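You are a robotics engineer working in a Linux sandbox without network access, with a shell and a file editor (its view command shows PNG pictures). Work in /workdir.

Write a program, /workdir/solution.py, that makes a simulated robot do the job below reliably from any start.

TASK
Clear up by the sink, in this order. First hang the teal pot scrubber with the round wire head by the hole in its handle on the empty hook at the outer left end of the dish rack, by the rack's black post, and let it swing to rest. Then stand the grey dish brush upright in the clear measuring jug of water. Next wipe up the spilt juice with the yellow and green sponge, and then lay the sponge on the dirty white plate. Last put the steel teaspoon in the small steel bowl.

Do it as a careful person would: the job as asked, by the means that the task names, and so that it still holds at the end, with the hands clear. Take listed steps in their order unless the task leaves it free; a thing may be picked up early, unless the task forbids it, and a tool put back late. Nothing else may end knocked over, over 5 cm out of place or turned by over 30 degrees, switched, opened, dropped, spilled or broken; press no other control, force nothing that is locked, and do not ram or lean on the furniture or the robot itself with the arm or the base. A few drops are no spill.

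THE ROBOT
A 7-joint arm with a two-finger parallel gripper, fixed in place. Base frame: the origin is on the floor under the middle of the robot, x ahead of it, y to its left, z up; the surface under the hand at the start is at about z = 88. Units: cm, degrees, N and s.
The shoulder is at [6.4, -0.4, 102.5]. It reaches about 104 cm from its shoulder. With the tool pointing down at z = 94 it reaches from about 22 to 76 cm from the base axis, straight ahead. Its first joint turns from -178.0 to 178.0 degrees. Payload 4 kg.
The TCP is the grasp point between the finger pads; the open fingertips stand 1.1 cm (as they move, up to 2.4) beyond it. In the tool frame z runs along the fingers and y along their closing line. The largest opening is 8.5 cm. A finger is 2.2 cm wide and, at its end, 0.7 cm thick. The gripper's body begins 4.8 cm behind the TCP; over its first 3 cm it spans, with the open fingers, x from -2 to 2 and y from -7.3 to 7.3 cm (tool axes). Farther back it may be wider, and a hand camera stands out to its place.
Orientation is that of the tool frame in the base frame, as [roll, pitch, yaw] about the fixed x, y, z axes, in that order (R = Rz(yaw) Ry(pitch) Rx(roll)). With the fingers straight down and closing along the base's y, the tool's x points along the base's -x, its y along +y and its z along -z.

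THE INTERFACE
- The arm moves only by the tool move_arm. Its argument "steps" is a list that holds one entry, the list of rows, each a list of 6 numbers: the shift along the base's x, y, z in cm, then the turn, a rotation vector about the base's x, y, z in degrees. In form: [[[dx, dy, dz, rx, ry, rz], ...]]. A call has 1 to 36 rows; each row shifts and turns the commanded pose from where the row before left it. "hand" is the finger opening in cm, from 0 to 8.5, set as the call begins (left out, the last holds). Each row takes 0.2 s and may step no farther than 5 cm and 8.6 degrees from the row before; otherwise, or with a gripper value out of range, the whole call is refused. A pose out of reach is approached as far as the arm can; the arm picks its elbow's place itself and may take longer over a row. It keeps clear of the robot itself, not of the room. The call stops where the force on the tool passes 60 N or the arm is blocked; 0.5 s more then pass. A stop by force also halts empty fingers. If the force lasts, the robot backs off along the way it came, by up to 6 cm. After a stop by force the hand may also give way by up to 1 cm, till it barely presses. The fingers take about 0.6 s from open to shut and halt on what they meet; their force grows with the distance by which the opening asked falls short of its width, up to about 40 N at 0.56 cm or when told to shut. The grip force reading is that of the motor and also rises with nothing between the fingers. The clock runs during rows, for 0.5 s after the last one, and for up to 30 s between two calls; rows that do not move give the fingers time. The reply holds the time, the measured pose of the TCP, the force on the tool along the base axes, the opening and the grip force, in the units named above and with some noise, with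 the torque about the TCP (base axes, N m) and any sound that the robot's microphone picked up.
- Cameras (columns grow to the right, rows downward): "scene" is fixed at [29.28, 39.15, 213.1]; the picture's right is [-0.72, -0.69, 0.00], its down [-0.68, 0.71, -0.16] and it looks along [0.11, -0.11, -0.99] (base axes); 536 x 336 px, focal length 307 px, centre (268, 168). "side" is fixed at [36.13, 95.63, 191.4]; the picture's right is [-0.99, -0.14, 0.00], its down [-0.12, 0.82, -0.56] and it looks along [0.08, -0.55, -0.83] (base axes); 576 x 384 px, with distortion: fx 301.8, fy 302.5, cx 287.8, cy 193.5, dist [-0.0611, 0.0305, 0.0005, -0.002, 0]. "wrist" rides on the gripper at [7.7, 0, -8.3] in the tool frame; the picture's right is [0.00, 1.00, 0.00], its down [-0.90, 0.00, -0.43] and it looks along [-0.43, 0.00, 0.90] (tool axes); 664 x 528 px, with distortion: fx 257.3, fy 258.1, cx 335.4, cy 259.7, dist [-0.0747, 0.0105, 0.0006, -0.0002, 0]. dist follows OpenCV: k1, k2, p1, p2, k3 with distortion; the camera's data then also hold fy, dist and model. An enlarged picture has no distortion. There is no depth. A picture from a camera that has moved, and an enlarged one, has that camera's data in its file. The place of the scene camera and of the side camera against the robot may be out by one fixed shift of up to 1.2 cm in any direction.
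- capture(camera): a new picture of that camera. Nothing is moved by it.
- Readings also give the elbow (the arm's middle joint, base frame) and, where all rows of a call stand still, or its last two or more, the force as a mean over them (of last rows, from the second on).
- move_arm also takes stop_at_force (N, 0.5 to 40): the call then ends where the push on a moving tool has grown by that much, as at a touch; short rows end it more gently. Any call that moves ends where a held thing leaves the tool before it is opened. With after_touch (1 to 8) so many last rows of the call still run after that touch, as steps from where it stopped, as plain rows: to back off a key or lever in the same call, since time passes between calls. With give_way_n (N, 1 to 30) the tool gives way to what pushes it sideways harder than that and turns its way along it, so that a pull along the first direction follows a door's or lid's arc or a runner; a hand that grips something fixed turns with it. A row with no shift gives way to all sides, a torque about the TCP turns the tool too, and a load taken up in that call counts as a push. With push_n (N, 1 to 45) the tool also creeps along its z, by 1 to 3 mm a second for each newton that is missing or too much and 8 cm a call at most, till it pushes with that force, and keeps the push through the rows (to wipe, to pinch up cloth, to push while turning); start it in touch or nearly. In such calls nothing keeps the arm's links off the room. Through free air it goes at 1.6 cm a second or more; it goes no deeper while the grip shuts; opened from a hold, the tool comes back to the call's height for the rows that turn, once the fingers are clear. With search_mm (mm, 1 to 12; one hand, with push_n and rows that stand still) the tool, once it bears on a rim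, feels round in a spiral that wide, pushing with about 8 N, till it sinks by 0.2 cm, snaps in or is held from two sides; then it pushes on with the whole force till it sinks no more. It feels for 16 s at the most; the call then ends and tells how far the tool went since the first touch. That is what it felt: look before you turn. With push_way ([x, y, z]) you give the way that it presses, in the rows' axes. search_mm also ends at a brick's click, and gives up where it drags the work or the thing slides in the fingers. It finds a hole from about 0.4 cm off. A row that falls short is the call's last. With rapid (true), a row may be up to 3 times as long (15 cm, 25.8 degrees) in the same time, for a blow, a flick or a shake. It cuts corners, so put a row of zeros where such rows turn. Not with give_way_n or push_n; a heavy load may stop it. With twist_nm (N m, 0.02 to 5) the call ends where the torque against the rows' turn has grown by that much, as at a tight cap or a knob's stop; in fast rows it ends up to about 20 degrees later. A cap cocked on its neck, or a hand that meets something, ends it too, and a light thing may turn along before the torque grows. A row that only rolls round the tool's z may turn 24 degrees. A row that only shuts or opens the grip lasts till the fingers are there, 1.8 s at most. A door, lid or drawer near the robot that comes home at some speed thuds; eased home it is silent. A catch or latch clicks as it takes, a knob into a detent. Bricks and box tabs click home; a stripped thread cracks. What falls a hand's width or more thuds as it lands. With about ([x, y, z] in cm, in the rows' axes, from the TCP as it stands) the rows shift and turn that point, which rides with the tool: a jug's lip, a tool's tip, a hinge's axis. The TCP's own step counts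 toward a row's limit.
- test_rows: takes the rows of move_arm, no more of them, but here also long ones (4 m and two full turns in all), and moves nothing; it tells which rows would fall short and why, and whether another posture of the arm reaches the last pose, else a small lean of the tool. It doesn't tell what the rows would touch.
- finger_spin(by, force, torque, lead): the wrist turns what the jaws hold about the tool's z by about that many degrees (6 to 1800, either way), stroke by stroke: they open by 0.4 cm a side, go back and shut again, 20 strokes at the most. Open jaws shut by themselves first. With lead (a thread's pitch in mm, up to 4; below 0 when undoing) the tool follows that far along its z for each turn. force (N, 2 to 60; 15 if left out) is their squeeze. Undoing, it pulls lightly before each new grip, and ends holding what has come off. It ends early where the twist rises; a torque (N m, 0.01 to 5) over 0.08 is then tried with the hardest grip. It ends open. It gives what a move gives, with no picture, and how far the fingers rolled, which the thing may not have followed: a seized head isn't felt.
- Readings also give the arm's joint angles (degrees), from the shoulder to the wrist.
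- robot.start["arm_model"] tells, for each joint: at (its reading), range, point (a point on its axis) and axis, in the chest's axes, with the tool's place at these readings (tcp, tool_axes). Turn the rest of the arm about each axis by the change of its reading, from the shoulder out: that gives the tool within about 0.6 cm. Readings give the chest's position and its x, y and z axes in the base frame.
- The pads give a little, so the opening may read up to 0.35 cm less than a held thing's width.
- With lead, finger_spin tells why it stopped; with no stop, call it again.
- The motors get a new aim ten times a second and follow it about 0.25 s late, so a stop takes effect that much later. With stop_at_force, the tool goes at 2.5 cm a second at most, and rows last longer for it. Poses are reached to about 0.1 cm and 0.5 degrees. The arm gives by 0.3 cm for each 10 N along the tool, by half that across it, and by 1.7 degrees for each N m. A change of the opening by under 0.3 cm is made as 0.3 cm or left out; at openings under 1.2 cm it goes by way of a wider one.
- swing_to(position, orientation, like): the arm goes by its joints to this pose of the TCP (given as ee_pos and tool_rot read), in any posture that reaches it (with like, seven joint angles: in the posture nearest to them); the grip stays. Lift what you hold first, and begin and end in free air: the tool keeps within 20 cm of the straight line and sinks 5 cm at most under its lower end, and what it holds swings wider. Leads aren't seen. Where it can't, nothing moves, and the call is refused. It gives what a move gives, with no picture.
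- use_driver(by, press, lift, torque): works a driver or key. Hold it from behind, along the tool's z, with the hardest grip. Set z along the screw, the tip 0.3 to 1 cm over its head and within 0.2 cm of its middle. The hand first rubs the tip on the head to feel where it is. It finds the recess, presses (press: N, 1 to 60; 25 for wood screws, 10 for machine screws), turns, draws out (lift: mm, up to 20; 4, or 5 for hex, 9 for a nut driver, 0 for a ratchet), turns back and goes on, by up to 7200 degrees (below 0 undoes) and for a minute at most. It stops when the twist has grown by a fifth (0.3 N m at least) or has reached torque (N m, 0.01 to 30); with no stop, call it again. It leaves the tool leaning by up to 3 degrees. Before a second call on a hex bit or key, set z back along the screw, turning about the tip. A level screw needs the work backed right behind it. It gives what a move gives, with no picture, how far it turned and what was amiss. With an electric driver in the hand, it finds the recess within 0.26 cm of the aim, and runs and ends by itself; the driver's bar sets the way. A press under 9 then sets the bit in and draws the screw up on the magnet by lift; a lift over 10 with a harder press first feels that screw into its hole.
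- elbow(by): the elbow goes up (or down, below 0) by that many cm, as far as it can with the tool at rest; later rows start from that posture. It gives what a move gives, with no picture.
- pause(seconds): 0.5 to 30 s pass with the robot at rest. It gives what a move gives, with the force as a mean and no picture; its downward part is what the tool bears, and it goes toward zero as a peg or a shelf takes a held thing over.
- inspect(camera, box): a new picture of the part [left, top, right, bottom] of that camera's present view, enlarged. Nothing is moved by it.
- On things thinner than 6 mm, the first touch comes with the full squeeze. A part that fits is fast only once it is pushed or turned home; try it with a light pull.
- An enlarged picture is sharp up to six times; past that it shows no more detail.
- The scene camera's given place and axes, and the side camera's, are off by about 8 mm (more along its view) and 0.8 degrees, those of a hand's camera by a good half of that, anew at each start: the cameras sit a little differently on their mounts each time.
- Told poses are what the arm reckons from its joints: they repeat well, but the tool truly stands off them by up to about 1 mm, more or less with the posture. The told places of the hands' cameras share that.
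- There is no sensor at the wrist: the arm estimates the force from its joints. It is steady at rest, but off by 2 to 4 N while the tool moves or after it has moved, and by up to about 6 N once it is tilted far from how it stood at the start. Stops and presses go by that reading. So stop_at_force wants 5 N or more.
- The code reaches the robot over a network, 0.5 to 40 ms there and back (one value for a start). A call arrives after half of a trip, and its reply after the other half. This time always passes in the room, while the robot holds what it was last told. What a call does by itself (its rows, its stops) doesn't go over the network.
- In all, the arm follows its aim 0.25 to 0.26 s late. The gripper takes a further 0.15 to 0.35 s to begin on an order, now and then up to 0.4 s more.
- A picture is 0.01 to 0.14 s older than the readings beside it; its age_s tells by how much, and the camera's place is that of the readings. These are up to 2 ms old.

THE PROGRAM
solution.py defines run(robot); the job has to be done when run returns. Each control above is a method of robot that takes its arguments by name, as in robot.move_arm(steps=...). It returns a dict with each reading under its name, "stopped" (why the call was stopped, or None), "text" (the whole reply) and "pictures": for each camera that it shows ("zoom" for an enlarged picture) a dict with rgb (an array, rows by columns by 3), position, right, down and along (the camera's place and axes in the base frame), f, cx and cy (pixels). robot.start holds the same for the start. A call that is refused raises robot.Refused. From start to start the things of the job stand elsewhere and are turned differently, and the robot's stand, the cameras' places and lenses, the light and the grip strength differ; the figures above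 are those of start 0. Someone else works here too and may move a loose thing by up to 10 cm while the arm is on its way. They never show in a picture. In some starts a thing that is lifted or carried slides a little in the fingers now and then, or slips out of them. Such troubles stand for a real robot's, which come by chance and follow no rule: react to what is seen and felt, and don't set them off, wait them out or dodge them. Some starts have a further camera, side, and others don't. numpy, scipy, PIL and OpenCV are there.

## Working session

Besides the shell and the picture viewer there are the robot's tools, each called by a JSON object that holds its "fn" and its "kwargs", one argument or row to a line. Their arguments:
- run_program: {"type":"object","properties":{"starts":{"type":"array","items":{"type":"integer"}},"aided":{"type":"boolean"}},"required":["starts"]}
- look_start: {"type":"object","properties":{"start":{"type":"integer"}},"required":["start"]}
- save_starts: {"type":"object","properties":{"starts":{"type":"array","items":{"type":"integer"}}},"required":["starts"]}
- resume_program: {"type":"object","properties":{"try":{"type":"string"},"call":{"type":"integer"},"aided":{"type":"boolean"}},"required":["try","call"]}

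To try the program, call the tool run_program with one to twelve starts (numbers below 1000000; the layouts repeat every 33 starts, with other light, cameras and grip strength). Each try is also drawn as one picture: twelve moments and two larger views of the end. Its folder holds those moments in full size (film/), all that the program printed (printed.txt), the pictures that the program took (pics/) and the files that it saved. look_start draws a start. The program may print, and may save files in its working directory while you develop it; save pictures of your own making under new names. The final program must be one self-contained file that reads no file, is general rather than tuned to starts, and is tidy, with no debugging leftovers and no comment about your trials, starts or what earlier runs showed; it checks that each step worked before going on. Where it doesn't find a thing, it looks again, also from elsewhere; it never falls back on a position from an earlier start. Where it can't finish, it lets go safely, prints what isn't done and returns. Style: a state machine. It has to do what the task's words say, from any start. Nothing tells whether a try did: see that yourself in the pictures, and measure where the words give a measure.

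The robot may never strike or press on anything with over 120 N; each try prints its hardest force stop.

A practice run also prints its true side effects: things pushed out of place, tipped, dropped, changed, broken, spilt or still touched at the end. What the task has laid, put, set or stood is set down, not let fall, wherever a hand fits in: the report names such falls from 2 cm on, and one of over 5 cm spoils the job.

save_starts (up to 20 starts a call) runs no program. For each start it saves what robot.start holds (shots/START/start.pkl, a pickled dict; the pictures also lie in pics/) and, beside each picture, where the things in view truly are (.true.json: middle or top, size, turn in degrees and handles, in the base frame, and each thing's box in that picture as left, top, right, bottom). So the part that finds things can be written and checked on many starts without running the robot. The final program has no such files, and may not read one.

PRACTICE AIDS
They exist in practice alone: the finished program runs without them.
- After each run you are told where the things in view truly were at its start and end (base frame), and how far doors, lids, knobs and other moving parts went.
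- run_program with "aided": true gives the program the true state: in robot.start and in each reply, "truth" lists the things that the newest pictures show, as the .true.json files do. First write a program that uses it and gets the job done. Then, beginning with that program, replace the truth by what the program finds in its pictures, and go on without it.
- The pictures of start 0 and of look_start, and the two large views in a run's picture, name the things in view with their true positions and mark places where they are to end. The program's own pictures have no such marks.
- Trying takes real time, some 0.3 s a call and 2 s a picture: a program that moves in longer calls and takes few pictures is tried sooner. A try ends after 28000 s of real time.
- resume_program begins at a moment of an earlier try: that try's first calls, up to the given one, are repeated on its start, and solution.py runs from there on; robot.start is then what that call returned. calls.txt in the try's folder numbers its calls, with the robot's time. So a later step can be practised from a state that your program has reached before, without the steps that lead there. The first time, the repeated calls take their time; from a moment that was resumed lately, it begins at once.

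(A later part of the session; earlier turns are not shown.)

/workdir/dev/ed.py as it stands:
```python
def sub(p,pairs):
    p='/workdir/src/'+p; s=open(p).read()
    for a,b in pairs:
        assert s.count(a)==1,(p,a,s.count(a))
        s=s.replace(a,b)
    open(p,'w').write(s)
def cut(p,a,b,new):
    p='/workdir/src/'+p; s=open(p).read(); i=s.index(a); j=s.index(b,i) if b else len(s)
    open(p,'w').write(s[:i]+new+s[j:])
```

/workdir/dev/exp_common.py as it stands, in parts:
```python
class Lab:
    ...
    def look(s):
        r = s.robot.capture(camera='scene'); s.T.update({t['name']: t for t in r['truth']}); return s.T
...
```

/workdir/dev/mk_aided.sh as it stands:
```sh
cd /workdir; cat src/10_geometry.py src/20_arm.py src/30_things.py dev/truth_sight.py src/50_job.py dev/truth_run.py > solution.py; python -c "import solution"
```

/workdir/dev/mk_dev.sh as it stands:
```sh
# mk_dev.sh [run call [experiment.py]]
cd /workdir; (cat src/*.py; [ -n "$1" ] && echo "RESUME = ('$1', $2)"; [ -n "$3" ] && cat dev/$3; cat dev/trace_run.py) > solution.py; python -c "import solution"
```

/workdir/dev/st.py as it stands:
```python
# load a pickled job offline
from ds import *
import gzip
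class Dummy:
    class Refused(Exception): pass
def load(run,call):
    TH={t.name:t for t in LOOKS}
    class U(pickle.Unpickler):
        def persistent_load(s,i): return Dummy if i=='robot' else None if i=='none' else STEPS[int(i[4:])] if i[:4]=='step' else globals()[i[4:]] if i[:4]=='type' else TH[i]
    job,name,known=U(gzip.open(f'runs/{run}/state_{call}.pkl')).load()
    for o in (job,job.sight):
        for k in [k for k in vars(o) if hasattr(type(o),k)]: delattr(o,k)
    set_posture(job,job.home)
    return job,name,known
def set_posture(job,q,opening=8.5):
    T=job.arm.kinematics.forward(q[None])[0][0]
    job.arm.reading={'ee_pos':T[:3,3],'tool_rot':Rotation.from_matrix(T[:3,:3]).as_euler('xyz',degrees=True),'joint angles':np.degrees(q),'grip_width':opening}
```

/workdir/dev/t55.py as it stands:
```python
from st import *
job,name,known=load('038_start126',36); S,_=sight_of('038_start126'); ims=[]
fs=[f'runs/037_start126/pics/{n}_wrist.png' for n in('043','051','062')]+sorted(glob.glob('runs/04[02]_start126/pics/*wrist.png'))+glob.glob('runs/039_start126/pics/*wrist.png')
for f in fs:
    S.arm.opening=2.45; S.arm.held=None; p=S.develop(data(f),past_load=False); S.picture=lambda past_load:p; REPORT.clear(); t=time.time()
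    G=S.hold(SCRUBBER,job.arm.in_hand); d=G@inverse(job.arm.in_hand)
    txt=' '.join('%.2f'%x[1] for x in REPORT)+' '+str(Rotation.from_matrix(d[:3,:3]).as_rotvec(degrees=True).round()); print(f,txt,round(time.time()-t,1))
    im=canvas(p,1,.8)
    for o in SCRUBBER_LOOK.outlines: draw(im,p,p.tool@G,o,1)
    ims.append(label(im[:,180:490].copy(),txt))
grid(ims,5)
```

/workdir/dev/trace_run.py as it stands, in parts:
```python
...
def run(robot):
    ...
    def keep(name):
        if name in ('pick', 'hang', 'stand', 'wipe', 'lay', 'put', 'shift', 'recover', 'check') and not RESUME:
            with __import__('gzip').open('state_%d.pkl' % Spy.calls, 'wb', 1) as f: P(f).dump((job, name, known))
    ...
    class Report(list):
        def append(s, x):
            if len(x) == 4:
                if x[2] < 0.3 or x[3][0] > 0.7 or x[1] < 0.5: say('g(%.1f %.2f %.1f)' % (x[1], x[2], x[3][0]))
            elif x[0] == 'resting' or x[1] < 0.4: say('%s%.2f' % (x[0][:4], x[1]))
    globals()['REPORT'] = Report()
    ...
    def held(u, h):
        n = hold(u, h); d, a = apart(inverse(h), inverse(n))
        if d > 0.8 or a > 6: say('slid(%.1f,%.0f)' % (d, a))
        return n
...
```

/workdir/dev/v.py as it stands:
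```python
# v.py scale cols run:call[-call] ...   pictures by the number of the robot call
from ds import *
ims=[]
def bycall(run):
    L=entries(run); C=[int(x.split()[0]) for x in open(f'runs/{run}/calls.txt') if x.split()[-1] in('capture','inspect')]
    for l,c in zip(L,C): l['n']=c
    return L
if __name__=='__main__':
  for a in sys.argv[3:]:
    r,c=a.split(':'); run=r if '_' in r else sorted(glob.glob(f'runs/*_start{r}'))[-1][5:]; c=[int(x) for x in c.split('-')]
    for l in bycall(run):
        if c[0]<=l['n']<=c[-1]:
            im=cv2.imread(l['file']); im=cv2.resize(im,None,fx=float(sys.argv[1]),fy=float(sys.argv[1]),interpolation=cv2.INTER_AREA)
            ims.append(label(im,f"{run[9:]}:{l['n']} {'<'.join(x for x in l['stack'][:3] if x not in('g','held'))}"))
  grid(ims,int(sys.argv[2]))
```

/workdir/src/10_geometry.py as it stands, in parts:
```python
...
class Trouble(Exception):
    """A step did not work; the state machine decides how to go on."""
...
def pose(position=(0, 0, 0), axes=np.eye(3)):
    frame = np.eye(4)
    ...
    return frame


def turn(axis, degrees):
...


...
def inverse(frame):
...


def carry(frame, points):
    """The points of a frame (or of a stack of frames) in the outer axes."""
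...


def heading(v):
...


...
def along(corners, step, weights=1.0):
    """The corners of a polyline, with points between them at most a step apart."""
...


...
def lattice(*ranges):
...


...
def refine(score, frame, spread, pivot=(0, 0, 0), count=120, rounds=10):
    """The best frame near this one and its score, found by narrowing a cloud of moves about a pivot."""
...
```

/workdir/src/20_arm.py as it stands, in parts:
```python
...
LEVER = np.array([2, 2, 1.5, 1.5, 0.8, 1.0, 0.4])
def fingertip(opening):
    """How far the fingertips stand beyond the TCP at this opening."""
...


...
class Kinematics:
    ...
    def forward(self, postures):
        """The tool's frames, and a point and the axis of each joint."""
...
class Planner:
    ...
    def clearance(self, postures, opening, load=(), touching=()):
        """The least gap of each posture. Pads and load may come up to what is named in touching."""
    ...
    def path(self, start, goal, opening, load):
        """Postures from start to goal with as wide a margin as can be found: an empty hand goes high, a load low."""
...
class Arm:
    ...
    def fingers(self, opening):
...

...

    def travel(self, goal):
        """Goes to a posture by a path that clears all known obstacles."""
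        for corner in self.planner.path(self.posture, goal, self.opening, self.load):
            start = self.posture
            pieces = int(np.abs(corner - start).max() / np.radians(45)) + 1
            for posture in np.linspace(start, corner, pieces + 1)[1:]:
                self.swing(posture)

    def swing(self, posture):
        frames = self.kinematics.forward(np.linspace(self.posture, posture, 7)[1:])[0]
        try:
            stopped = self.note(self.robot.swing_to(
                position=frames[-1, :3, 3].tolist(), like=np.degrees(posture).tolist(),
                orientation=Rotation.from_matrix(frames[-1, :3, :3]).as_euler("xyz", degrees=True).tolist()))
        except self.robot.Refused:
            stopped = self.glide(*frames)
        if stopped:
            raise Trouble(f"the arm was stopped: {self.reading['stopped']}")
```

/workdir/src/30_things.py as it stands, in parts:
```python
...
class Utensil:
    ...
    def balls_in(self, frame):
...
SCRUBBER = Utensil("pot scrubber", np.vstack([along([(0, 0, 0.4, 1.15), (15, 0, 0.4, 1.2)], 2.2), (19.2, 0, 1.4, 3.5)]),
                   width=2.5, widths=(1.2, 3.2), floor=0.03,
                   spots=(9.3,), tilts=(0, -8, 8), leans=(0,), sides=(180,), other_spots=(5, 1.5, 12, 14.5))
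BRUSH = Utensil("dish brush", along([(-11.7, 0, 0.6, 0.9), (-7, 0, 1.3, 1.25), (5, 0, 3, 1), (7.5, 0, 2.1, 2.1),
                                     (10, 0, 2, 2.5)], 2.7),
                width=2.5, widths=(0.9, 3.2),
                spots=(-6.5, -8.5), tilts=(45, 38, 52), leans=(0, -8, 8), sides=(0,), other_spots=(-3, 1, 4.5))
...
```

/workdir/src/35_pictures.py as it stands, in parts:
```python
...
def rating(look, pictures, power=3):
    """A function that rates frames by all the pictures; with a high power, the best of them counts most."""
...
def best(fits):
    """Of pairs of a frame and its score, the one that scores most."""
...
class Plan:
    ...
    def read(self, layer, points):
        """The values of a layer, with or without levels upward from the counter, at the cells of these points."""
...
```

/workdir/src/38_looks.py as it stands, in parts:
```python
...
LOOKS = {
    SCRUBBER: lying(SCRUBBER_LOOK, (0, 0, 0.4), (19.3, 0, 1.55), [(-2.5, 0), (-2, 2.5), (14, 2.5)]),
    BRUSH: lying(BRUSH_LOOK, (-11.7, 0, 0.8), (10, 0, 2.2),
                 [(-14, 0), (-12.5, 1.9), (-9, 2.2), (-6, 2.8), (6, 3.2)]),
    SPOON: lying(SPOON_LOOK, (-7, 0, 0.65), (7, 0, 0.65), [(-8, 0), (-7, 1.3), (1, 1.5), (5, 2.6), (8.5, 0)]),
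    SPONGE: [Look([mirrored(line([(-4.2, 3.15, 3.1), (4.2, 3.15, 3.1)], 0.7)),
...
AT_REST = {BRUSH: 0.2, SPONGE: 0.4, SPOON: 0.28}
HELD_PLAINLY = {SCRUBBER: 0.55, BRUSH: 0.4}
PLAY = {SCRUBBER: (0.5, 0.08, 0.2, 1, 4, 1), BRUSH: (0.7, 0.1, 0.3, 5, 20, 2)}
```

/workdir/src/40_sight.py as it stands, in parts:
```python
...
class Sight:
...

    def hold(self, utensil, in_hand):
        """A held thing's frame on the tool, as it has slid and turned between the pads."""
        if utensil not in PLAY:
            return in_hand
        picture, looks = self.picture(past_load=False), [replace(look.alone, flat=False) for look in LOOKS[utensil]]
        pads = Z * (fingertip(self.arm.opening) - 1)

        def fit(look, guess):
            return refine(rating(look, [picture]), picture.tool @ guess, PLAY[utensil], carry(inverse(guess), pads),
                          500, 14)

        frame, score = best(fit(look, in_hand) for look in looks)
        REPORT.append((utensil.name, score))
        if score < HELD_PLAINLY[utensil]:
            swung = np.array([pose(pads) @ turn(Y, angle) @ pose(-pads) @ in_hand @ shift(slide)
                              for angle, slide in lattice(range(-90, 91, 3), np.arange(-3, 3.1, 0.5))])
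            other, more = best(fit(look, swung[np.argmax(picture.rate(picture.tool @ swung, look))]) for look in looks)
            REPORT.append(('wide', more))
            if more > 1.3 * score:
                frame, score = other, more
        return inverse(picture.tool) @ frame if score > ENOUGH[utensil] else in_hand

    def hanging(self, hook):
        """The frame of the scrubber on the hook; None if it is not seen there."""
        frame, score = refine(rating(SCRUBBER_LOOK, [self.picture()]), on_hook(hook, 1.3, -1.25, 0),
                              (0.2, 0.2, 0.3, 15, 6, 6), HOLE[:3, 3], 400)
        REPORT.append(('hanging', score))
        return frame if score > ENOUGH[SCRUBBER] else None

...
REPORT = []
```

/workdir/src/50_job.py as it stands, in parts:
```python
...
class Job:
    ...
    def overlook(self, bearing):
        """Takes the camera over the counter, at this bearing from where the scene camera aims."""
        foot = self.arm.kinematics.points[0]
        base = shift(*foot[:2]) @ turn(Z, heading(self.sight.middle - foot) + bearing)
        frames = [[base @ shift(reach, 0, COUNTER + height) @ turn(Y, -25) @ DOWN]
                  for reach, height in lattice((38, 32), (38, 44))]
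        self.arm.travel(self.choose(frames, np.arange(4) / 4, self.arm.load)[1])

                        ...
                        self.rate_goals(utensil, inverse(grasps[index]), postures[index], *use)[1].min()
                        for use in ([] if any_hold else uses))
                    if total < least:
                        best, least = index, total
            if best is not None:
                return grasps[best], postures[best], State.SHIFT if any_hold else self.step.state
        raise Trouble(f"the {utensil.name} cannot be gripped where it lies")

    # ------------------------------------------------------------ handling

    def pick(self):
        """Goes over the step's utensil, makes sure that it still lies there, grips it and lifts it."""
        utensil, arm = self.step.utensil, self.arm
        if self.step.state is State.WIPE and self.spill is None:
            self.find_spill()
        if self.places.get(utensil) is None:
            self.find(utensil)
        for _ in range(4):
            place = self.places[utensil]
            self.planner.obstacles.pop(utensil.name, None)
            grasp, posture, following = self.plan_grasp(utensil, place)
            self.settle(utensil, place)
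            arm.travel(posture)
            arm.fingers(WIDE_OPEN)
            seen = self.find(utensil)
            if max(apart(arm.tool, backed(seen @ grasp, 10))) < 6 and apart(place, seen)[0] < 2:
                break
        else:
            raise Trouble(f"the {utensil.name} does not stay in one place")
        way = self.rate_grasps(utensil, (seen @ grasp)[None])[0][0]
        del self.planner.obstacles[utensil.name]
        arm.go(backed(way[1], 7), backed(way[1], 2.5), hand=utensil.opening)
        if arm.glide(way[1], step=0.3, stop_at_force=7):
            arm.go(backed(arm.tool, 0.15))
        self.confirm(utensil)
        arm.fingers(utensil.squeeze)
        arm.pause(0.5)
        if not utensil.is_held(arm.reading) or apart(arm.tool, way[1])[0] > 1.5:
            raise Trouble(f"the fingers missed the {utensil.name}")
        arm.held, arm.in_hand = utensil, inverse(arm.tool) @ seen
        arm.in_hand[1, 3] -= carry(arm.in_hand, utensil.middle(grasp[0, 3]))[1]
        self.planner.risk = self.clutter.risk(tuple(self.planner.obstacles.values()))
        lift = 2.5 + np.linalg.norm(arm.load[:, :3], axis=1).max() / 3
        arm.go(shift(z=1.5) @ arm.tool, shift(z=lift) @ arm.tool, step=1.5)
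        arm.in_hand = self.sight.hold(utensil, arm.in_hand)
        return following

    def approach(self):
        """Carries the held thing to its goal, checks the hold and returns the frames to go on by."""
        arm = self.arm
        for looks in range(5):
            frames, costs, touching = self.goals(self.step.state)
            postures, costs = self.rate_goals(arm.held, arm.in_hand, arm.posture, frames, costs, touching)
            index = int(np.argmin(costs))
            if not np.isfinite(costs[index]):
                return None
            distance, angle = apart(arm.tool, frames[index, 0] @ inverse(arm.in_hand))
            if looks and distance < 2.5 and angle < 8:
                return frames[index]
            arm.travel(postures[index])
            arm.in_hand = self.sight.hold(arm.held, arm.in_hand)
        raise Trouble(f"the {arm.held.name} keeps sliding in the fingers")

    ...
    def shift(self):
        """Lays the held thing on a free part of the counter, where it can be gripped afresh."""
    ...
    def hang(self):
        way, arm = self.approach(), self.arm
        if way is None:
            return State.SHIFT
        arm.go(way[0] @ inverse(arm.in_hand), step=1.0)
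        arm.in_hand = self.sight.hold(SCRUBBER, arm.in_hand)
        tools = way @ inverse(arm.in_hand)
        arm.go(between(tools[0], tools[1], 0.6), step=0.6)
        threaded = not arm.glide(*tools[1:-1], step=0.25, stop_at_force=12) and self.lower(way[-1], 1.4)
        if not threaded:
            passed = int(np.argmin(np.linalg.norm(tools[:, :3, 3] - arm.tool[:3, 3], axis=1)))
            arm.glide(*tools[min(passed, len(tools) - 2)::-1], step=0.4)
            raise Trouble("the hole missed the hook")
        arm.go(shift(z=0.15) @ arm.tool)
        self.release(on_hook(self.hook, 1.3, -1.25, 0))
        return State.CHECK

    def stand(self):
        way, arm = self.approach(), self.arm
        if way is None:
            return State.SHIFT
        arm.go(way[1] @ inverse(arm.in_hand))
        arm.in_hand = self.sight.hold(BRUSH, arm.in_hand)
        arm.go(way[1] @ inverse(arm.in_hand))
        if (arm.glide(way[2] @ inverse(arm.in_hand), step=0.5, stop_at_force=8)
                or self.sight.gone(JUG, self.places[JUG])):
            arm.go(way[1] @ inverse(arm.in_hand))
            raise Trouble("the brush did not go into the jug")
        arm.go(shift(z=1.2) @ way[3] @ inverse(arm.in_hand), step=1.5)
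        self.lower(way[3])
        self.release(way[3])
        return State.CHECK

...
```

View /workdir/view/a.png

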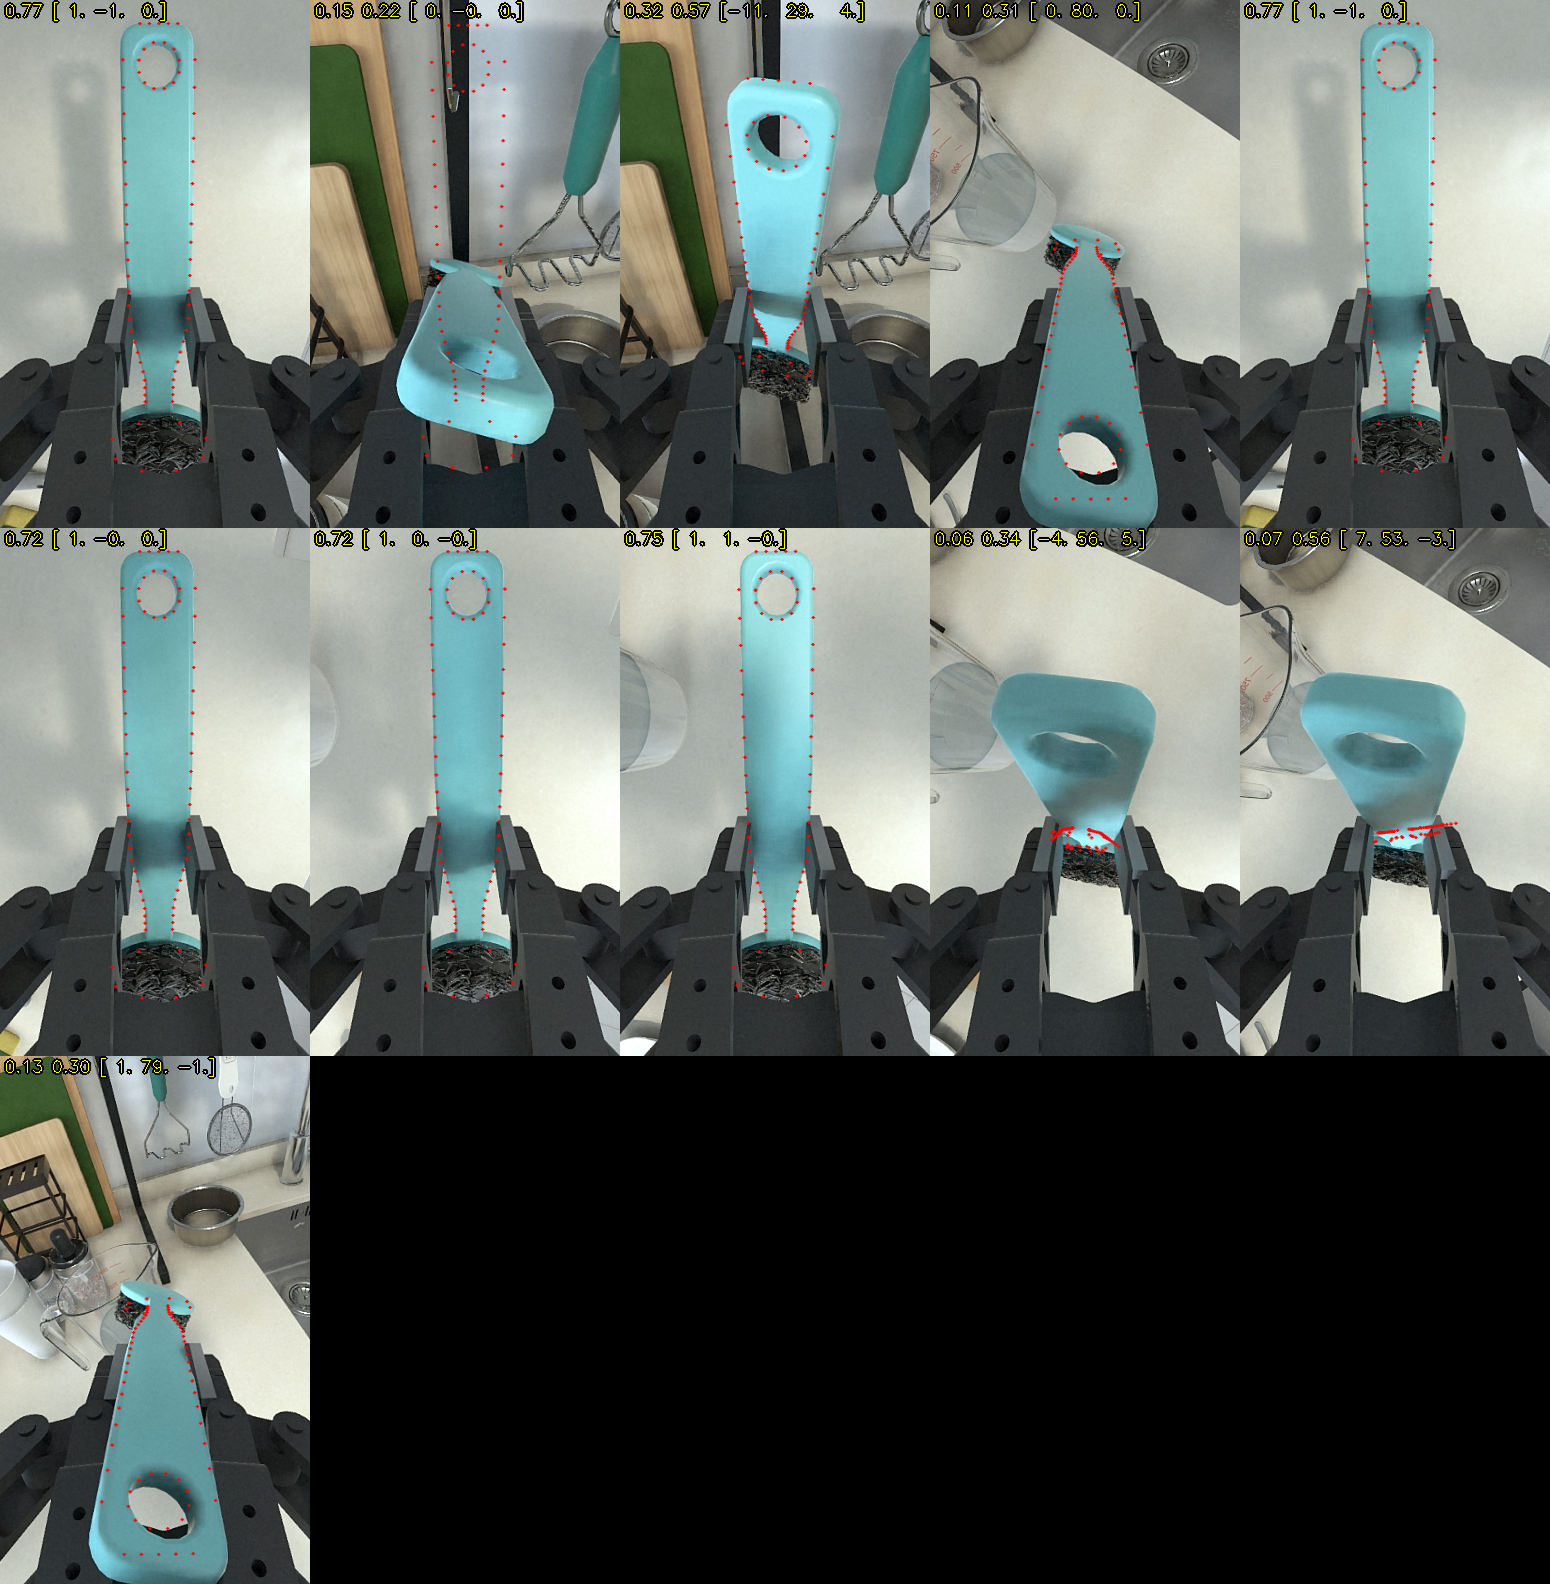

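```bash
cd /workdir/dev; export OMP_NUM_THREADS=1 OPENBLAS_NUM_THREADS=1; python - <<'E'
from ed import *
cut('40_sight.py','    def hold(self, utensil, in_hand):','    def hanging(self, hook):','''    def hold(self, utensil, in_hand):
        """A held thing's frame on the tool, as it has slid or even swung round between the pads."""
        picture, pads = self.picture(past_load=False), Z * (fingertip(self.arm.opening) - 1)

        def fit(look, guesses):
            score = rating(look, [picture])
            guess = guesses[np.argmax(score(picture.tool @ guesses))]
            return refine(score, picture.tool @ guess, PLAY[utensil], carry(inverse(guess), pads), 500, 14)

        frame, score = best(fit(look.alone, in_hand[None]) for look in LOOKS[utensil])
        REPORT.append((utensil.name, score))
        if score < IN_HAND[utensil]:
            swung = np.array([pose(pads) @ turn(Y, angle) @ pose(-pads) @ in_hand @ shift(slide)
                              for angle, slide in lattice(range(-90, 91, 3), np.arange(-3, 3.1, 0.5))])
            other, more = best(fit(replace(look.alone, flat=False), swung) for look in LOOKS[utensil])
            REPORT.append(('wide', more))
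            frame = other if more > score else frame
        return inverse(picture.tool) @ frame

''')
sub('38_looks.py',[("HELD_PLAINLY = {SCRUBBER: 0.55, BRUSH: 0.4}","IN_HAND = {SCRUBBER: 0.45, BRUSH: 0.2}")])
cut('20_arm.py','    def travel(self, goal):','    def swing(self, posture):','''    def route(self, goal):
        """Postures, at most 45 degrees apart, that lead to this one and clear all known obstacles."""
        corners = [self.posture, *self.planner.path(self.posture, goal, self.opening, self.load)]
        return [posture for a, b in zip(corners, corners[1:])
                for posture in np.linspace(a, b, int(np.abs(b - a).max() / np.radians(45)) + 2)[1:]]

''')
s=open('/workdir/src/50_job.py').read()
s=s.replace('self.arm.travel(','self.travel(').replace('arm.travel(','self.travel(')
open('/workdir/src/50_job.py','w').write(s)
sub('50_job.py',[('''    # ------------------------------------------------------------ handling

''','''    # ------------------------------------------------------------ handling

    def check_hold(self):
        """Measures how a long thing now sits in the fingers."""
        if self.arm.held in PLAY:
            self.arm.in_hand = self.sight.hold(self.arm.held, self.arm.in_hand)

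    def travel(self, goal):
        """Goes to a posture, and stops if the load slides so that the rest of the route is no longer clear."""
        arm = self.arm
        route, planned = arm.route(goal), arm.load
        for leg, posture in enumerate(route):
            arm.swing(posture)
            self.check_hold()
            if arm.held:
                meant, left = (self.planner.clearance(along(route[leg:], 0.04), arm.opening, load)
                               for load in (planned, arm.load))
                if np.any(left < np.minimum(meant, 2) - 0.8):
                    raise Trouble(f"the {arm.held.name} has slid in the fingers")

'''),
('''        arm.in_hand = self.sight.hold(utensil, arm.in_hand)
''','''        self.check_hold()
'''),
('''            self.travel(postures[index])
            arm.in_hand = self.sight.hold(arm.held, arm.in_hand)
''','''            self.travel(postures[index])
'''),
('''        arm.in_hand = self.sight.hold(SCRUBBER, arm.in_hand)
''','''        self.check_hold()
'''),
('''        arm.in_hand = self.sight.hold(BRUSH, arm.in_hand)
''','''        self.check_hold()
'''),
('for looks in range(5):','for arrivals in range(5):'),('if looks and distance','if arrivals and distance')])
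s=open('trace_run.py').read().replace("elif x[0] == 'resting' or x[1] < 0.4","elif x[0] in ('resting', 'wide') or x[1] < (0.55 if x[0][:3] == 'pot' else 0.35)")
open('trace_run.py','w').write(s)
E
python t55.py; grep -n "travel" ../src/*.py | wc -l; grep -n "travel\|\.hold(" fake.py | head; sh mk_dev.sh 038_start126 36
```

```text
runs/037_start126/pics/043_wrist.png 0.77 [ 1. -1.  0.] 0.2
runs/037_start126/pics/051_wrist.png 0.15 0.22 [ 1. 49. -1.] 0.5
runs/037_start126/pics/062_wrist.png 0.29 0.57 [-11.  29.   4.] 0.5
runs/040_start126/pics/047_wrist.png 0.11 0.31 [ 0. 80.  0.] 0.5
runs/042_start126/pics/045_wrist.png 0.77 [ 1. -1.  0.] 0.3
runs/042_start126/pics/047_wrist.png 0.72 [ 1. -0.  0.] 0.2
runs/042_start126/pics/049_wrist.png 0.72 [ 1.  0. -0.] 0.3
runs/042_start126/pics/051_wrist.png 0.75 [ 1.  1. -0.] 0.3
runs/042_start126/pics/053_wrist.png 0.06 0.34 [-4. 56.  5.] 0.5
runs/042_start126/pics/056_wrist.png 0.07 0.56 [ 7. 53. -3.] 0.5
runs/039_start126/pics/048_wrist.png 0.13 0.30 [ 1. 79. -1.] 0.5
9
```

{"fn": "resume_program", "kwargs": {
  "try": "037_start126",
  "call": 35,
  "aided": true
}}

```text
start 126: the program ran to its end; ended at 301 s after 144 calls; force stops 0; side effects: none; picture: runs/043_start126/film.png
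truly, at the start (base frame, cm): pot scrubber middle [36.5, 12.9, 89.4], turned 0.0 degrees; can opener hook top [86.0, 3.0, 116.7], turned -90.0 degrees; dish brush middle [62.5, 42.2, 90.0], turned 1.0 degrees; sponge middle [57.9, 57.2, 89.6]; lunch plate middle [34.8, 52.9, 89.0], turned 86.0 degrees; teaspoon middle [29.8, 38.9, 88.7], turned 180.0 degrees; steel bowl middle [81.5, -10.0, 90.7], turned -90.0 degrees; plastic beaker middle [64.5, 24.6, 97.7], turned -90.0 degrees
truly, at the end (base frame, cm): pot scrubber middle [85.4, 2.9, 105.4], turned 90.0 degrees; can opener hook top [86.0, 3.0, 116.7], turned -90.0 degrees; dish brush middle [56.4, 9.8, 99.8], turned -87.0 degrees; sponge middle [35.0, 53.3, 90.2]; lunch plate middle [34.8, 52.9, 89.0], turned 86.0 degrees; teaspoon middle [79.4, -12.3, 91.9], turned 66.0 degrees; steel bowl middle [80.5, -9.7, 90.7], turned -91.0 degrees; patterned bowl middle [79.6, -10.9, 127.3], turned 94.0 degrees; rice bowl middle [79.6, -6.9, 128.1], turned -66.0 degrees; measuring jug middle [55.9, 8.6, 95.2], turned 92.0 degrees; marbled dish middle [80.3, -16.8, 128.6], turned 96.0 degrees; ribbed glass middle [84.4, -25.0, 130.3], turned -90.0 degrees
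truly, parts that move: cutlery drawer slides from 0 (shut) to 420 (open) mm: 0 at the start, 0 to 0 on the way, 0 at the end; utensil drawer slides from 0 (shut) to 420 (open) mm: 0 at the start, 0 to 0 on the way, 0 at the end; spray bottle trigger turns from 0 (shut) to 20 (open) degrees: -0 at the start, -0 to -0 on the way, -0 at the end; tea drawer slides from 0 (shut) to 420 (open) mm: 0 at the start, 0 to 0 on the way, 0 at the end; kettle switch turns from 0 (shut) to 14 (open) degrees: 0 at the start, 0 to 0 on the way, 0 at the end; tap spout turns from 0 (shut) to 35 (open) degrees: 0 at the start, 0 to 0 on the way, 0 at the end; tap lever turns from 0 (shut) to 48 (open) degrees: 0 at the start, 0 to 0 on the way, 0 at the end
SURVEY@36 HANG@36 STOPPED@37(the held thing left the tool; the commanded pose is now the ; [37. 21. 97.] [-159.    9.  -57.] q [ 19.   3.  -6. 124. -19.  34. -71.] f [ 2. -1. -1.])
hang: the pot scrubber slipped out of the fingers
RECOVER@37 PICK@43 HANG@53 CHECK@75 PICK@81 slid(2.1,2) STAND@95 slid(1.4,8) slid(1.3,1) CHECK@114 rest0.49 PICK@117 WIPE@128 CHECK@138 LAY@140 CHECK@149 rest0.81 PICK@152 PUT@161 g(0.7 0.30 0.9) CHECK@174 rest0.46 PARK@176 tilt 59 clock 301 cpu 24
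```

```bash
cd /workdir/dev; cat > exp6.py <<'E'

def EXPERIMENT(job, known, say):
    def exp():
        job.check_hold(); raise Trouble('has slid (experiment)')
    job.survey = exp
E
sh mk_dev.sh 038_start126 36 exp6.py; tail -3 ../runs/042_start126/calls.txt
```

```text
43 65.7 s capture
44 66.7 s swing_to
45 66.8 s capture
```

{"fn": "resume_program", "kwargs": {
  "try": "037_start126",
  "call": 36,
  "aided": true
}}

```text
start 126: the program ran to its end; ended at 310 s after 153 calls; force stops 0; side effects: none; picture: runs/044_start126/film.png
truly, at the start (base frame, cm): pot scrubber middle [36.5, 12.9, 89.4], turned 0.0 degrees; can opener hook top [86.0, 3.0, 116.7], turned -90.0 degrees; dish brush middle [62.5, 42.2, 90.0], turned 1.0 degrees; sponge middle [57.9, 57.2, 89.6]; lunch plate middle [34.8, 52.9, 89.0], turned 86.0 degrees; teaspoon middle [29.8, 38.9, 88.7], turned 180.0 degrees; steel bowl middle [81.5, -10.0, 90.7], turned -90.0 degrees; plastic beaker middle [64.5, 24.6, 97.7], turned -90.0 degrees
truly, at the end (base frame, cm): pot scrubber middle [85.5, 3.0, 105.4], turned 90.0 degrees; can opener hook top [86.0, 3.0, 116.7], turned -90.0 degrees; dish brush middle [56.4, 9.7, 99.7], turned -93.0 degrees; sponge middle [34.8, 53.3, 90.2]; lunch plate middle [34.8, 52.9, 89.0], turned 86.0 degrees; teaspoon middle [80.8, -12.9, 91.9], turned 68.0 degrees; steel bowl middle [81.5, -10.0, 90.7], turned -90.0 degrees; patterned bowl middle [79.6, -10.9, 127.3], turned 94.0 degrees; rice bowl middle [79.6, -6.9, 128.1], turned -66.0 degrees; measuring jug middle [55.9, 8.6, 95.2], turned 92.0 degrees; marbled dish middle [80.3, -16.8, 128.6], turned 96.0 degrees; ribbed glass middle [84.4, -25.0, 130.3], turned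 -90.0 degrees
truly, parts that move: cutlery drawer slides from 0 (shut) to 420 (open) mm: 0 at the start, 0 to 0 on the way, 0 at the end; spray bottle trigger turns from 0 (shut) to 20 (open) degrees: -0 at the start, -0 to -0 on the way, -0 at the end; tea drawer slides from 0 (shut) to 420 (open) mm: 0 at the start, 0 to 0 on the way, 0 at the end; kettle switch turns from 0 (shut) to 14 (open) degrees: 0 at the start, 0 to 0 on the way, 0 at the end; utensil drawer slides from 0 (shut) to 420 (open) mm: 0 at the start, 0 to 0 on the way, 0 at the end; tap spout turns from 0 (shut) to 35 (open) degrees: 0 at the start, 0 to 0 on the way, 0 at the end; tap lever turns from 0 (shut) to 48 (open) degrees: 0 at the start, 0 to 0 on the way, 0 at the end
SURVEY@36 pot 0.07 wide0.12 slid(2.0,45)
survey: has slid (experiment)
RECOVER@37
recover: the pot scrubber slipped out of the fingers
RECOVER@38 PICK@42 HANG@53 CHECK@76 PICK@88 STAND@102 CHECK@123 rest0.53 PICK@126 WIPE@137 CHECK@147 LAY@149 CHECK@158 rest0.82 PICK@161 PUT@170 g(0.7 0.33 0.8) CHECK@182 rest0.54 PARK@185 tilt 59 clock 310 cpu 23
```

{"fn": "resume_program", "kwargs": {
  "try": "042_start126",
  "call": 43,
  "aided": true
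}}

```text
start 126: the program ran to its end; ended at 581 s after 333 calls; force stops 0; side effects: jug was pushed out of place; picture: runs/045_start126/film.png
truly, at the start (base frame, cm): pot scrubber middle [36.5, 12.9, 89.4], turned 0.0 degrees; can opener hook top [86.0, 3.0, 116.7], turned -90.0 degrees; dish brush middle [62.5, 42.2, 90.0], turned 1.0 degrees; sponge middle [57.9, 57.2, 89.6]; lunch plate middle [34.8, 52.9, 89.0], turned 86.0 degrees; teaspoon middle [29.8, 38.9, 88.7], turned 180.0 degrees; steel bowl middle [81.5, -10.0, 90.7], turned -90.0 degrees; plastic beaker middle [64.5, 24.6, 97.7], turned -90.0 degrees
truly, at the end (base frame, cm): pot scrubber middle [86.7, 3.0, 105.3], turned -91.0 degrees; can opener hook top [86.0, 3.0, 116.7], turned -90.0 degrees; dish brush middle [59.2, 16.5, 99.7], turned -72.0 degrees; jug top [60.1, 14.2, 88.4], turned 150.0 degrees; sponge middle [34.9, 53.3, 90.2]; lunch plate middle [34.8, 52.9, 89.0], turned 86.0 degrees; teaspoon middle [79.9, -12.3, 91.8], turned 69.0 degrees; steel bowl middle [80.7, -9.8, 90.7], turned -91.0 degrees; patterned bowl middle [79.6, -10.9, 127.3], turned 94.0 degrees; rice bowl middle [79.6, -6.9, 128.1], turned -66.0 degrees; marbled dish middle [80.3, -16.8, 128.6], turned 96.0 degrees; measuring jug middle [58.8, 14.9, 95.2], turned 150.0 degrees; ribbed glass middle [84.4, -25.0, 130.3], turned -90.0 degrees
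truly, parts that move: cutlery drawer slides from 0 (shut) to 420 (open) mm: 0 at the start, 0 to 0 on the way, 0 at the end; tap spout turns from 0 (shut) to 35 (open) degrees: 0 at the start, 0 to 0 on the way, 0 at the end; spray bottle trigger turns from 0 (shut) to 20 (open) degrees: -0 at the start, -0 to -0 on the way, -0 at the end; utensil drawer slides from 0 (shut) to 420 (open) mm: 0 at the start, 0 to 0 on the way, 0 at the end; tea drawer slides from 0 (shut) to 420 (open) mm: 0 at the start, 0 to 0 on the way, 0 at the end; kettle switch turns from 0 (shut) to 14 (open) degrees: 0 at the start, 0 to 0 on the way, 0 at the end; tap lever turns from 0 (shut) to 48 (open) degrees: 0 at the start, 0 to 0 on the way, 0 at the end
SURVEY@36 pot 0.08 wide0.44 slid(8.9,58)
survey: has slid (experiment)
RECOVER@37 STOPPED@38(stopped in row 5: the held thing left the tool; the commande; [ 36.   6. 107.] [-160.  -23.  -61.] q [ 20. -15.  -9. 122.  24.  54. -97.] f [ 1. -1. -2.])
recover: the pot scrubber slipped out of the fingers
RECOVER@38 scrubber!0.9,180 PICK@43 scrubber!0.3,-179
pick: the arm fell short of its goal
RECOVER@50 scrubber!0.5,-179 PICK@55 scrubber!0.4,179 SHIFT@67 pot 0.35 wide0.35 pot 0.53 slid(0.3,6) FIND_HOOK@78 PICK@88 scrubber!0.3,-179 STOPPED@100(stopped in row 5: the held thing left the tool; the commande; [47. 24. 96.] [-180.   -0.   62.] q [28. 27. -3. 87.  1. 66. 30.] f [ 1. -1. -1.])
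pick: the pot scrubber slipped out of the fingers
RECOVER@100 scrubber!0.4,180 PICK@105 scrubber!0.3,-179 slid(1.0,6) HANG@115 CHECK@142 PICK@148 STOPPED@161(stopped in row 7: the held thing left the tool; the commande; [56. 42. 99.] [180. -38.   1.] q [ 54.  34.   0.  82.  42.  46. -77.] f [ 1.  1. -3.])
pick: the dish brush slipped out of the fingers
RECOVER@161 PICK@168 slid(2.1,2) STAND@180 g(0.8 0.10 1.1)
stand: the brush did not go into the jug
RECOVER@194 STAND@202 dish0.34 dish0.31 dish0.32 dish0.31
stand: the dish brush keeps sliding in the fingers
RECOVER@218 slid(1.4,1) SHIFT@227 PICK@236 STAND@246 STOPPED@247(the held thing left the tool; the commanded pose is now the ; [ 38.  29. 105.] [176.  -2. -98.] q [  38.   20.   -4.   81.    0.   83. -140.] f [ 2. -0. -0.])
stand: the dish brush slipped out of the fingers
RECOVER@247 PICK@254 slid(0.9,5) SHIFT@266 slid(0.6,9) PICK@275 STAND@286 dish0.35 CHECK@303 rest0.31 PICK@306 WIPE@316 CHECK@328 LAY@330 CHECK@339 rest0.82 PICK@342 PUT@351 g(0.7 0.29 0.8) CHECK@363 rest0.57 PARK@365 tilt 85 clock 581 cpu 59
```

```bash
cd /workdir/dev; export OMP_NUM_THREADS=1 OPENBLAS_NUM_THREADS=1; cat > t56.py <<'E'
# t56.py run name... : true places of things over a run, and calls with high force
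import json,sys,numpy as np
run=sys.argv[1]; L=json.load(open(f'/workdir/runs/{run}/log2.json')); last={}
T=json.load(open(f'/workdir/runs/{run}/trail.json')); moved={t['call'] for t in T}
for l in L:
    for n in sys.argv[2:]:
        t=l['truth'].get(n)
        if t and (t['centre'],t.get('yaw'))!=last.get(n): last[n]=(t['centre'],t.get('yaw')); print(round(l['clock']),l['stack'][:3],n,t['centre'],t.get('yaw'),t.get('tilt'))
print([(t['call'],t['name'],np.round(t['f']).tolist()) for t in T if 'f' in t and np.linalg.norm(t['f'])>9])
E
python t56.py 045_start126 'measuring jug'; python t56.py 045_start126 'pot scrubber' | head -12; sed -n 44,66p ../runs/045_start126/calls.txt | tr '\n' ';'
```

```text
66 ['hold', 'held', 'check_hold'] measuring jug [55.9, 8.6, 95.2] 92.0 0
74 ['search', 'g', 'find'] measuring jug [55.9, 8.7, 95.2] 92.0 0
94 ['search', 'g', 'find'] measuring jug [55.9, 8.6, 95.2] 92.0 0
110 ['hold', 'held', 'check_hold'] measuring jug [55.9, 8.7, 95.2] 93.0 0
112 ['hold', 'held', 'check_hold'] measuring jug [58.5, 15.2, 95.2] 141.0 0
115 ['hold', 'held', 'check_hold'] measuring jug [58.7, 15.2, 95.2] 147.0 0
158 ['gone', 'confirm', 'pick'] measuring jug [58.8, 14.9, 95.2] 150.0 0
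[(50, 'move_arm', [-2.0, -1.0, 20.0])]
66 ['hold', 'held', 'check_hold'] pot scrubber [38.3, 6.3, 99.1] 27.0 25
74 ['search', 'g', 'find'] pot scrubber [55.6, -0.4, 88.8] -113.0 97
110 ['hold', 'held', 'check_hold'] pot scrubber [55.6, -0.4, 96.1] -112.0 97
112 ['hold', 'held', 'check_hold'] pot scrubber [54.0, 14.2, 105.4] -95.0 90
115 ['hold', 'held', 'check_hold'] pot scrubber [42.8, 24.9, 99.8] -72.0 94
118 ['hold', 'held', 'check_hold'] pot scrubber [46.4, 22.9, 96.6] -31.0 87
138 ['find_hook', 'g', 'run'] pot scrubber [46.4, 22.9, 88.8] -30.0 97
168 ['search', 'g', 'find'] pot scrubber [47.3, 24.2, 88.8] -31.0 97
180 ['hold', 'held', 'check_hold'] pot scrubber [47.2, 24.2, 94.5] -30.0 97
184 ['hold', 'held', 'check_hold'] pot scrubber [40.4, 32.3, 104.2] -32.0 59
186 ['hold', 'held', 'check_hold'] pot scrubber [38.0, 35.3, 99.0] -42.0 48
189 ['hold', 'held', 'check_hold'] pot scrubber [45.9, 38.5, 114.9] -51.0 21
44 65.8 s capture;45 67.5 s move_arm;46 68.8 s move_arm;47 70.4 s pause;48 72.1 s swing_to;49 73.7 s swing_to;50 73.8 s capture;51 77.1 s swing_to;52 79.1 s swing_to;53 81.0 s swing_to;54 82.9 s swing_to;55 84.3 s move_arm;56 84.3 s capture;57 86.2 s move_arm;58 87.9 s move_arm;59 89.5 s pause;60 91.3 s swing_to;61 93.5 s swing_to;62 93.5 s capture;63 96.5 s swing_to;64 98.2 s swing_to;65 99.4 s swing_to;66 100.8 s move_arm;
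```

View /workdir/runs/045_start126/film.png

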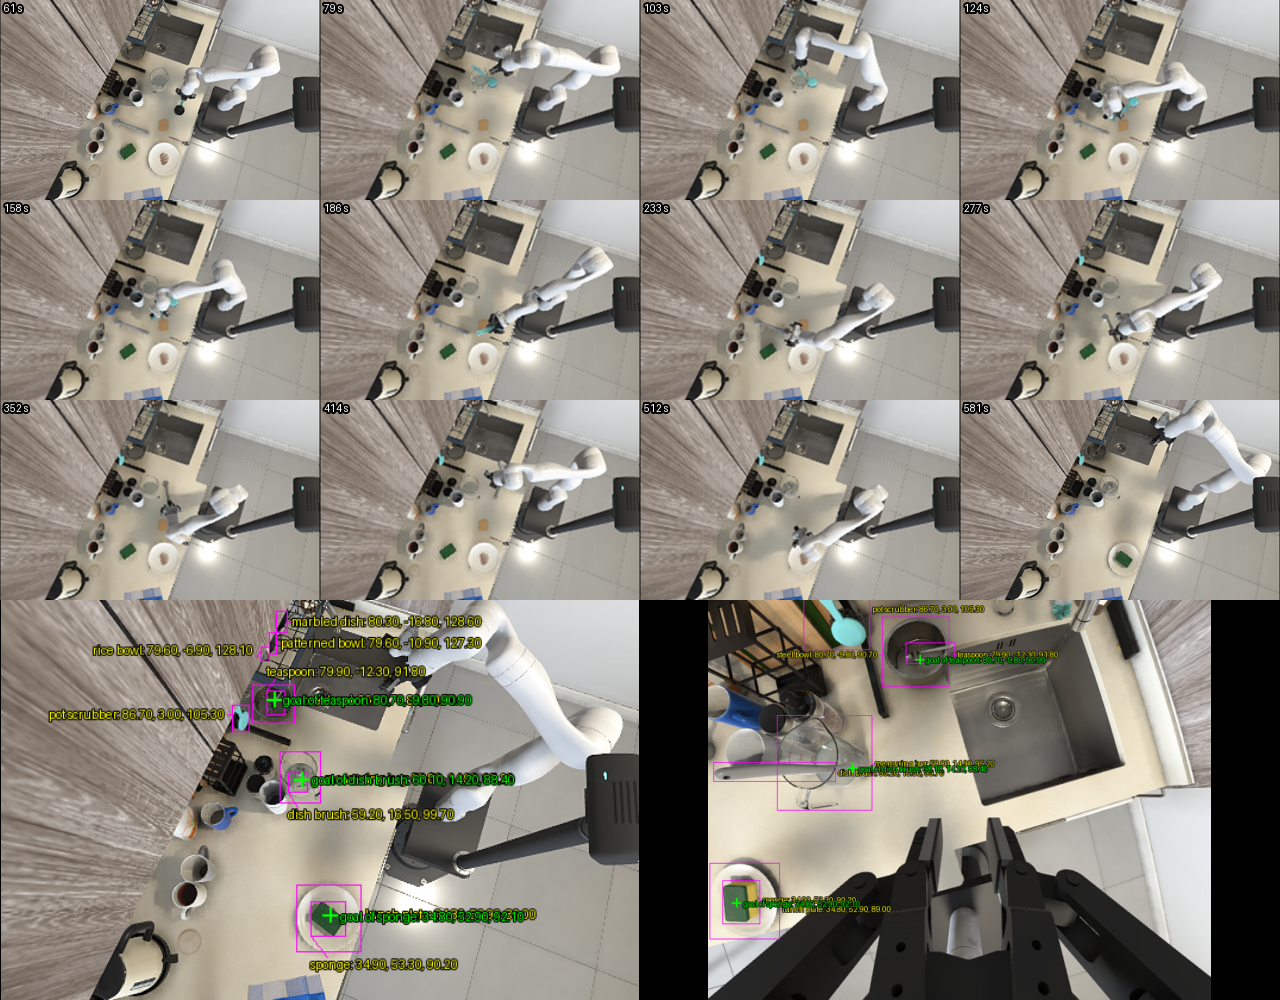

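```bash
cd /workdir/dev; export OMP_NUM_THREADS=1 OPENBLAS_NUM_THREADS=1; cat > t57.py <<'E'
from st import *
from v import bycall
run='045_start126'; job,name,known=load('038_start126',36); T={t['call']:t for t in json.load(open(f'runs/{run}/trail.json')) if 'q' in t}
L=json.load(open(f'runs/{run}/log2.json')); H=[np.array(l['in_hand']) for l in L if 109<l['clock']<116]; print([ (round(l['clock']),l['stack'][:4]) for l in L if 70<l['clock']<116])
print({k:(np.array(v)[:2,3],round(heading(np.array(v)[:3,0]))) for k,v in [l for l in L if 109<l['clock']<116][0]['places'].items() if v})
load_=SCRUBBER.balls_in(H[1]); P=job.planner
cs=[c for c in T if 47<=c<=73]
for c in cs: print(c,T[c]['name'],np.round(T[c]['q']),job.arm.kinematics.forward(np.radians([T[c]['q']]))[0][0][:3,3],T[c]['held'],np.round(T[c]['f']))
a,b=[np.radians(T[c]['q']) for c in (66,68)] if 68 in T else None
Q=np.linspace(a,b,12); keep=dict(P.obstacles)
for nm,o in keep.items():
    P.obstacles={nm:o}; g=P.clearance(Q,2.5,load_)
    if g.min()<3: print(nm,g.round(1),'hand',P.clearance(Q,2.5).round(1))
print(np.linalg.norm((Q-Q[0])*LEVER,axis=1))
E
python t57.py
```

```text
[(74, ['search', 'g', 'find', 'recover']), (84, ['search', 'g', 'find', 'pick']), (94, ['search', 'g', 'find', 'recover']), (101, ['search', 'g', 'find', 'pick']), (105, ['gone', 'confirm', 'pick', 'g']), (110, ['hold', 'held', 'check_hold', 'pick']), (112, ['hold', 'held', 'check_hold', 'travel']), (115, ['hold', 'held', 'check_hold', 'travel'])]
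{'pot scrubber': (array([65.73, -4.46]), 156), 'dish brush': (array([62.84, 42.66]), 2), 'teaspoon': (array([30.05, 39.15]), -179), 'sponge': (array([57.99, 57.82]), 58), 'measuring jug': (array([56.13,  7.38]), 94), 'plate': (array([34.74, 53.21]), 29), 'beaker': (array([64.81, 24.96]), 0), 'steel bowl': (array([82.19, -9.75]), 38)}
47 swing_to [ -3.  36.  -0.  63.   0.  81. -20.] [ 61.68  -2.42 100.39] None [ 3. -0. -0.]
48 move_arm [ -3.  36.  -0.  63.   0.  81. -20.] [ 61.67  -2.5  100.39] None [ 2. -0. -1.]
50 move_arm [ -4.  38.  -1.  72.  -0.  70. -19.] [61.2  -2.63 94.14] None [-2. -1. 20.]
51 move_arm [ -3.  35.  -0.  67.   0.  77. -19.] [61.12 -2.72 98.97] None [ 2.  1. -2.]
52 pause [ -3.  35.  -0.  67.   0.  77. -19.] [61.07 -2.64 98.97] None [ 1.  1. -2.]
53 swing_to [  1.  20.   2.  68.   3.  81. -27.] [ 58.01  -2.32 112.77] None [ 1. -1. -2.]
54 swing_to [ 11.  18.   2.  72.  12.  82. -55.] [ 55.32   1.96 112.94] None [ 2. -1. -2.]
56 swing_to [ -2.  16.   2.  67.   2.  81. -33.] [ 57.27  -3.7  116.71] None [ 0. -1. -1.]
57 swing_to [-13.  22.   1.  69.  -6.  80. -14.] [ 57.52  -9.31 110.29] None [ 3. -0. -1.]
58 swing_to [-10.  33.   0.  70. -10.  76.  -9.] [ 60.47  -4.57 100.57] None [ 1. -1.  0.]
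59 move_arm [-11.  33.   0.  70. -10.  76.  -8.] [ 60.48  -4.68 100.61] None [ 1. -2. -1.]
61 move_arm [ -9.  36.   0.  78. -11.  64. -10.] [60.79 -3.2  93.2 ] None [ 2.  0. -0.]
62 move_arm [ -8.  38.   0.  80. -11.  60. -10.] [61.03 -2.87 90.79] None [2. 0. 0.]
64 move_arm [ -8.  38.   0.  80. -11.  60. -10.] [61.03 -2.87 90.79] None [2. 0. 0.]
65 pause [ -8.  38.   0.  80. -11.  60. -10.] [61.03 -2.87 90.79] None [2. 0. 0.]
66 move_arm [ -8.  34.   1.  73. -10.  71. -12.] [61.04 -2.9  98.23] pot scrubber [ 1. -2. -2.]
68 swing_to [ -1.  25.  -7.  71. -15.  73.  -9.] [ 59.53  12.96 108.07] pot scrubber [ 1. -0. -1.]
70 swing_to [ 11.  28. -12.  78. -16.  75.  -0.] [ 48.7   26.13 102.18] pot scrubber [ 2.  2. -0.]
72 swing_to [27. 30. -1. 76. -8. 74. 34.] [49.47 27.69 99.74] pot scrubber [ 1.  0. -4.]
shelf [3.  3.2 3.4 3.  2.3 1.8 1.7 2.3 2.9 3.  3.5 4.3] hand [3.  3.2 3.4 3.  2.3 1.8 1.7 2.3 2.9 3.  3.5 4.3]
measuring jug [-1.2 -1.2 -1.2 -1.2 -1.2 -1.2 -1.2 -1.2 -0.5  0.3  1.2  2.1] hand [ 1.7  1.2  0.2 -0.1 -0.9 -0.7 -0.7 -0.7 -0.   0.9  1.8  2.7]
[0.   0.04 0.08 0.12 0.16 0.2  0.24 0.28 0.32 0.36 0.4  0.44]
```

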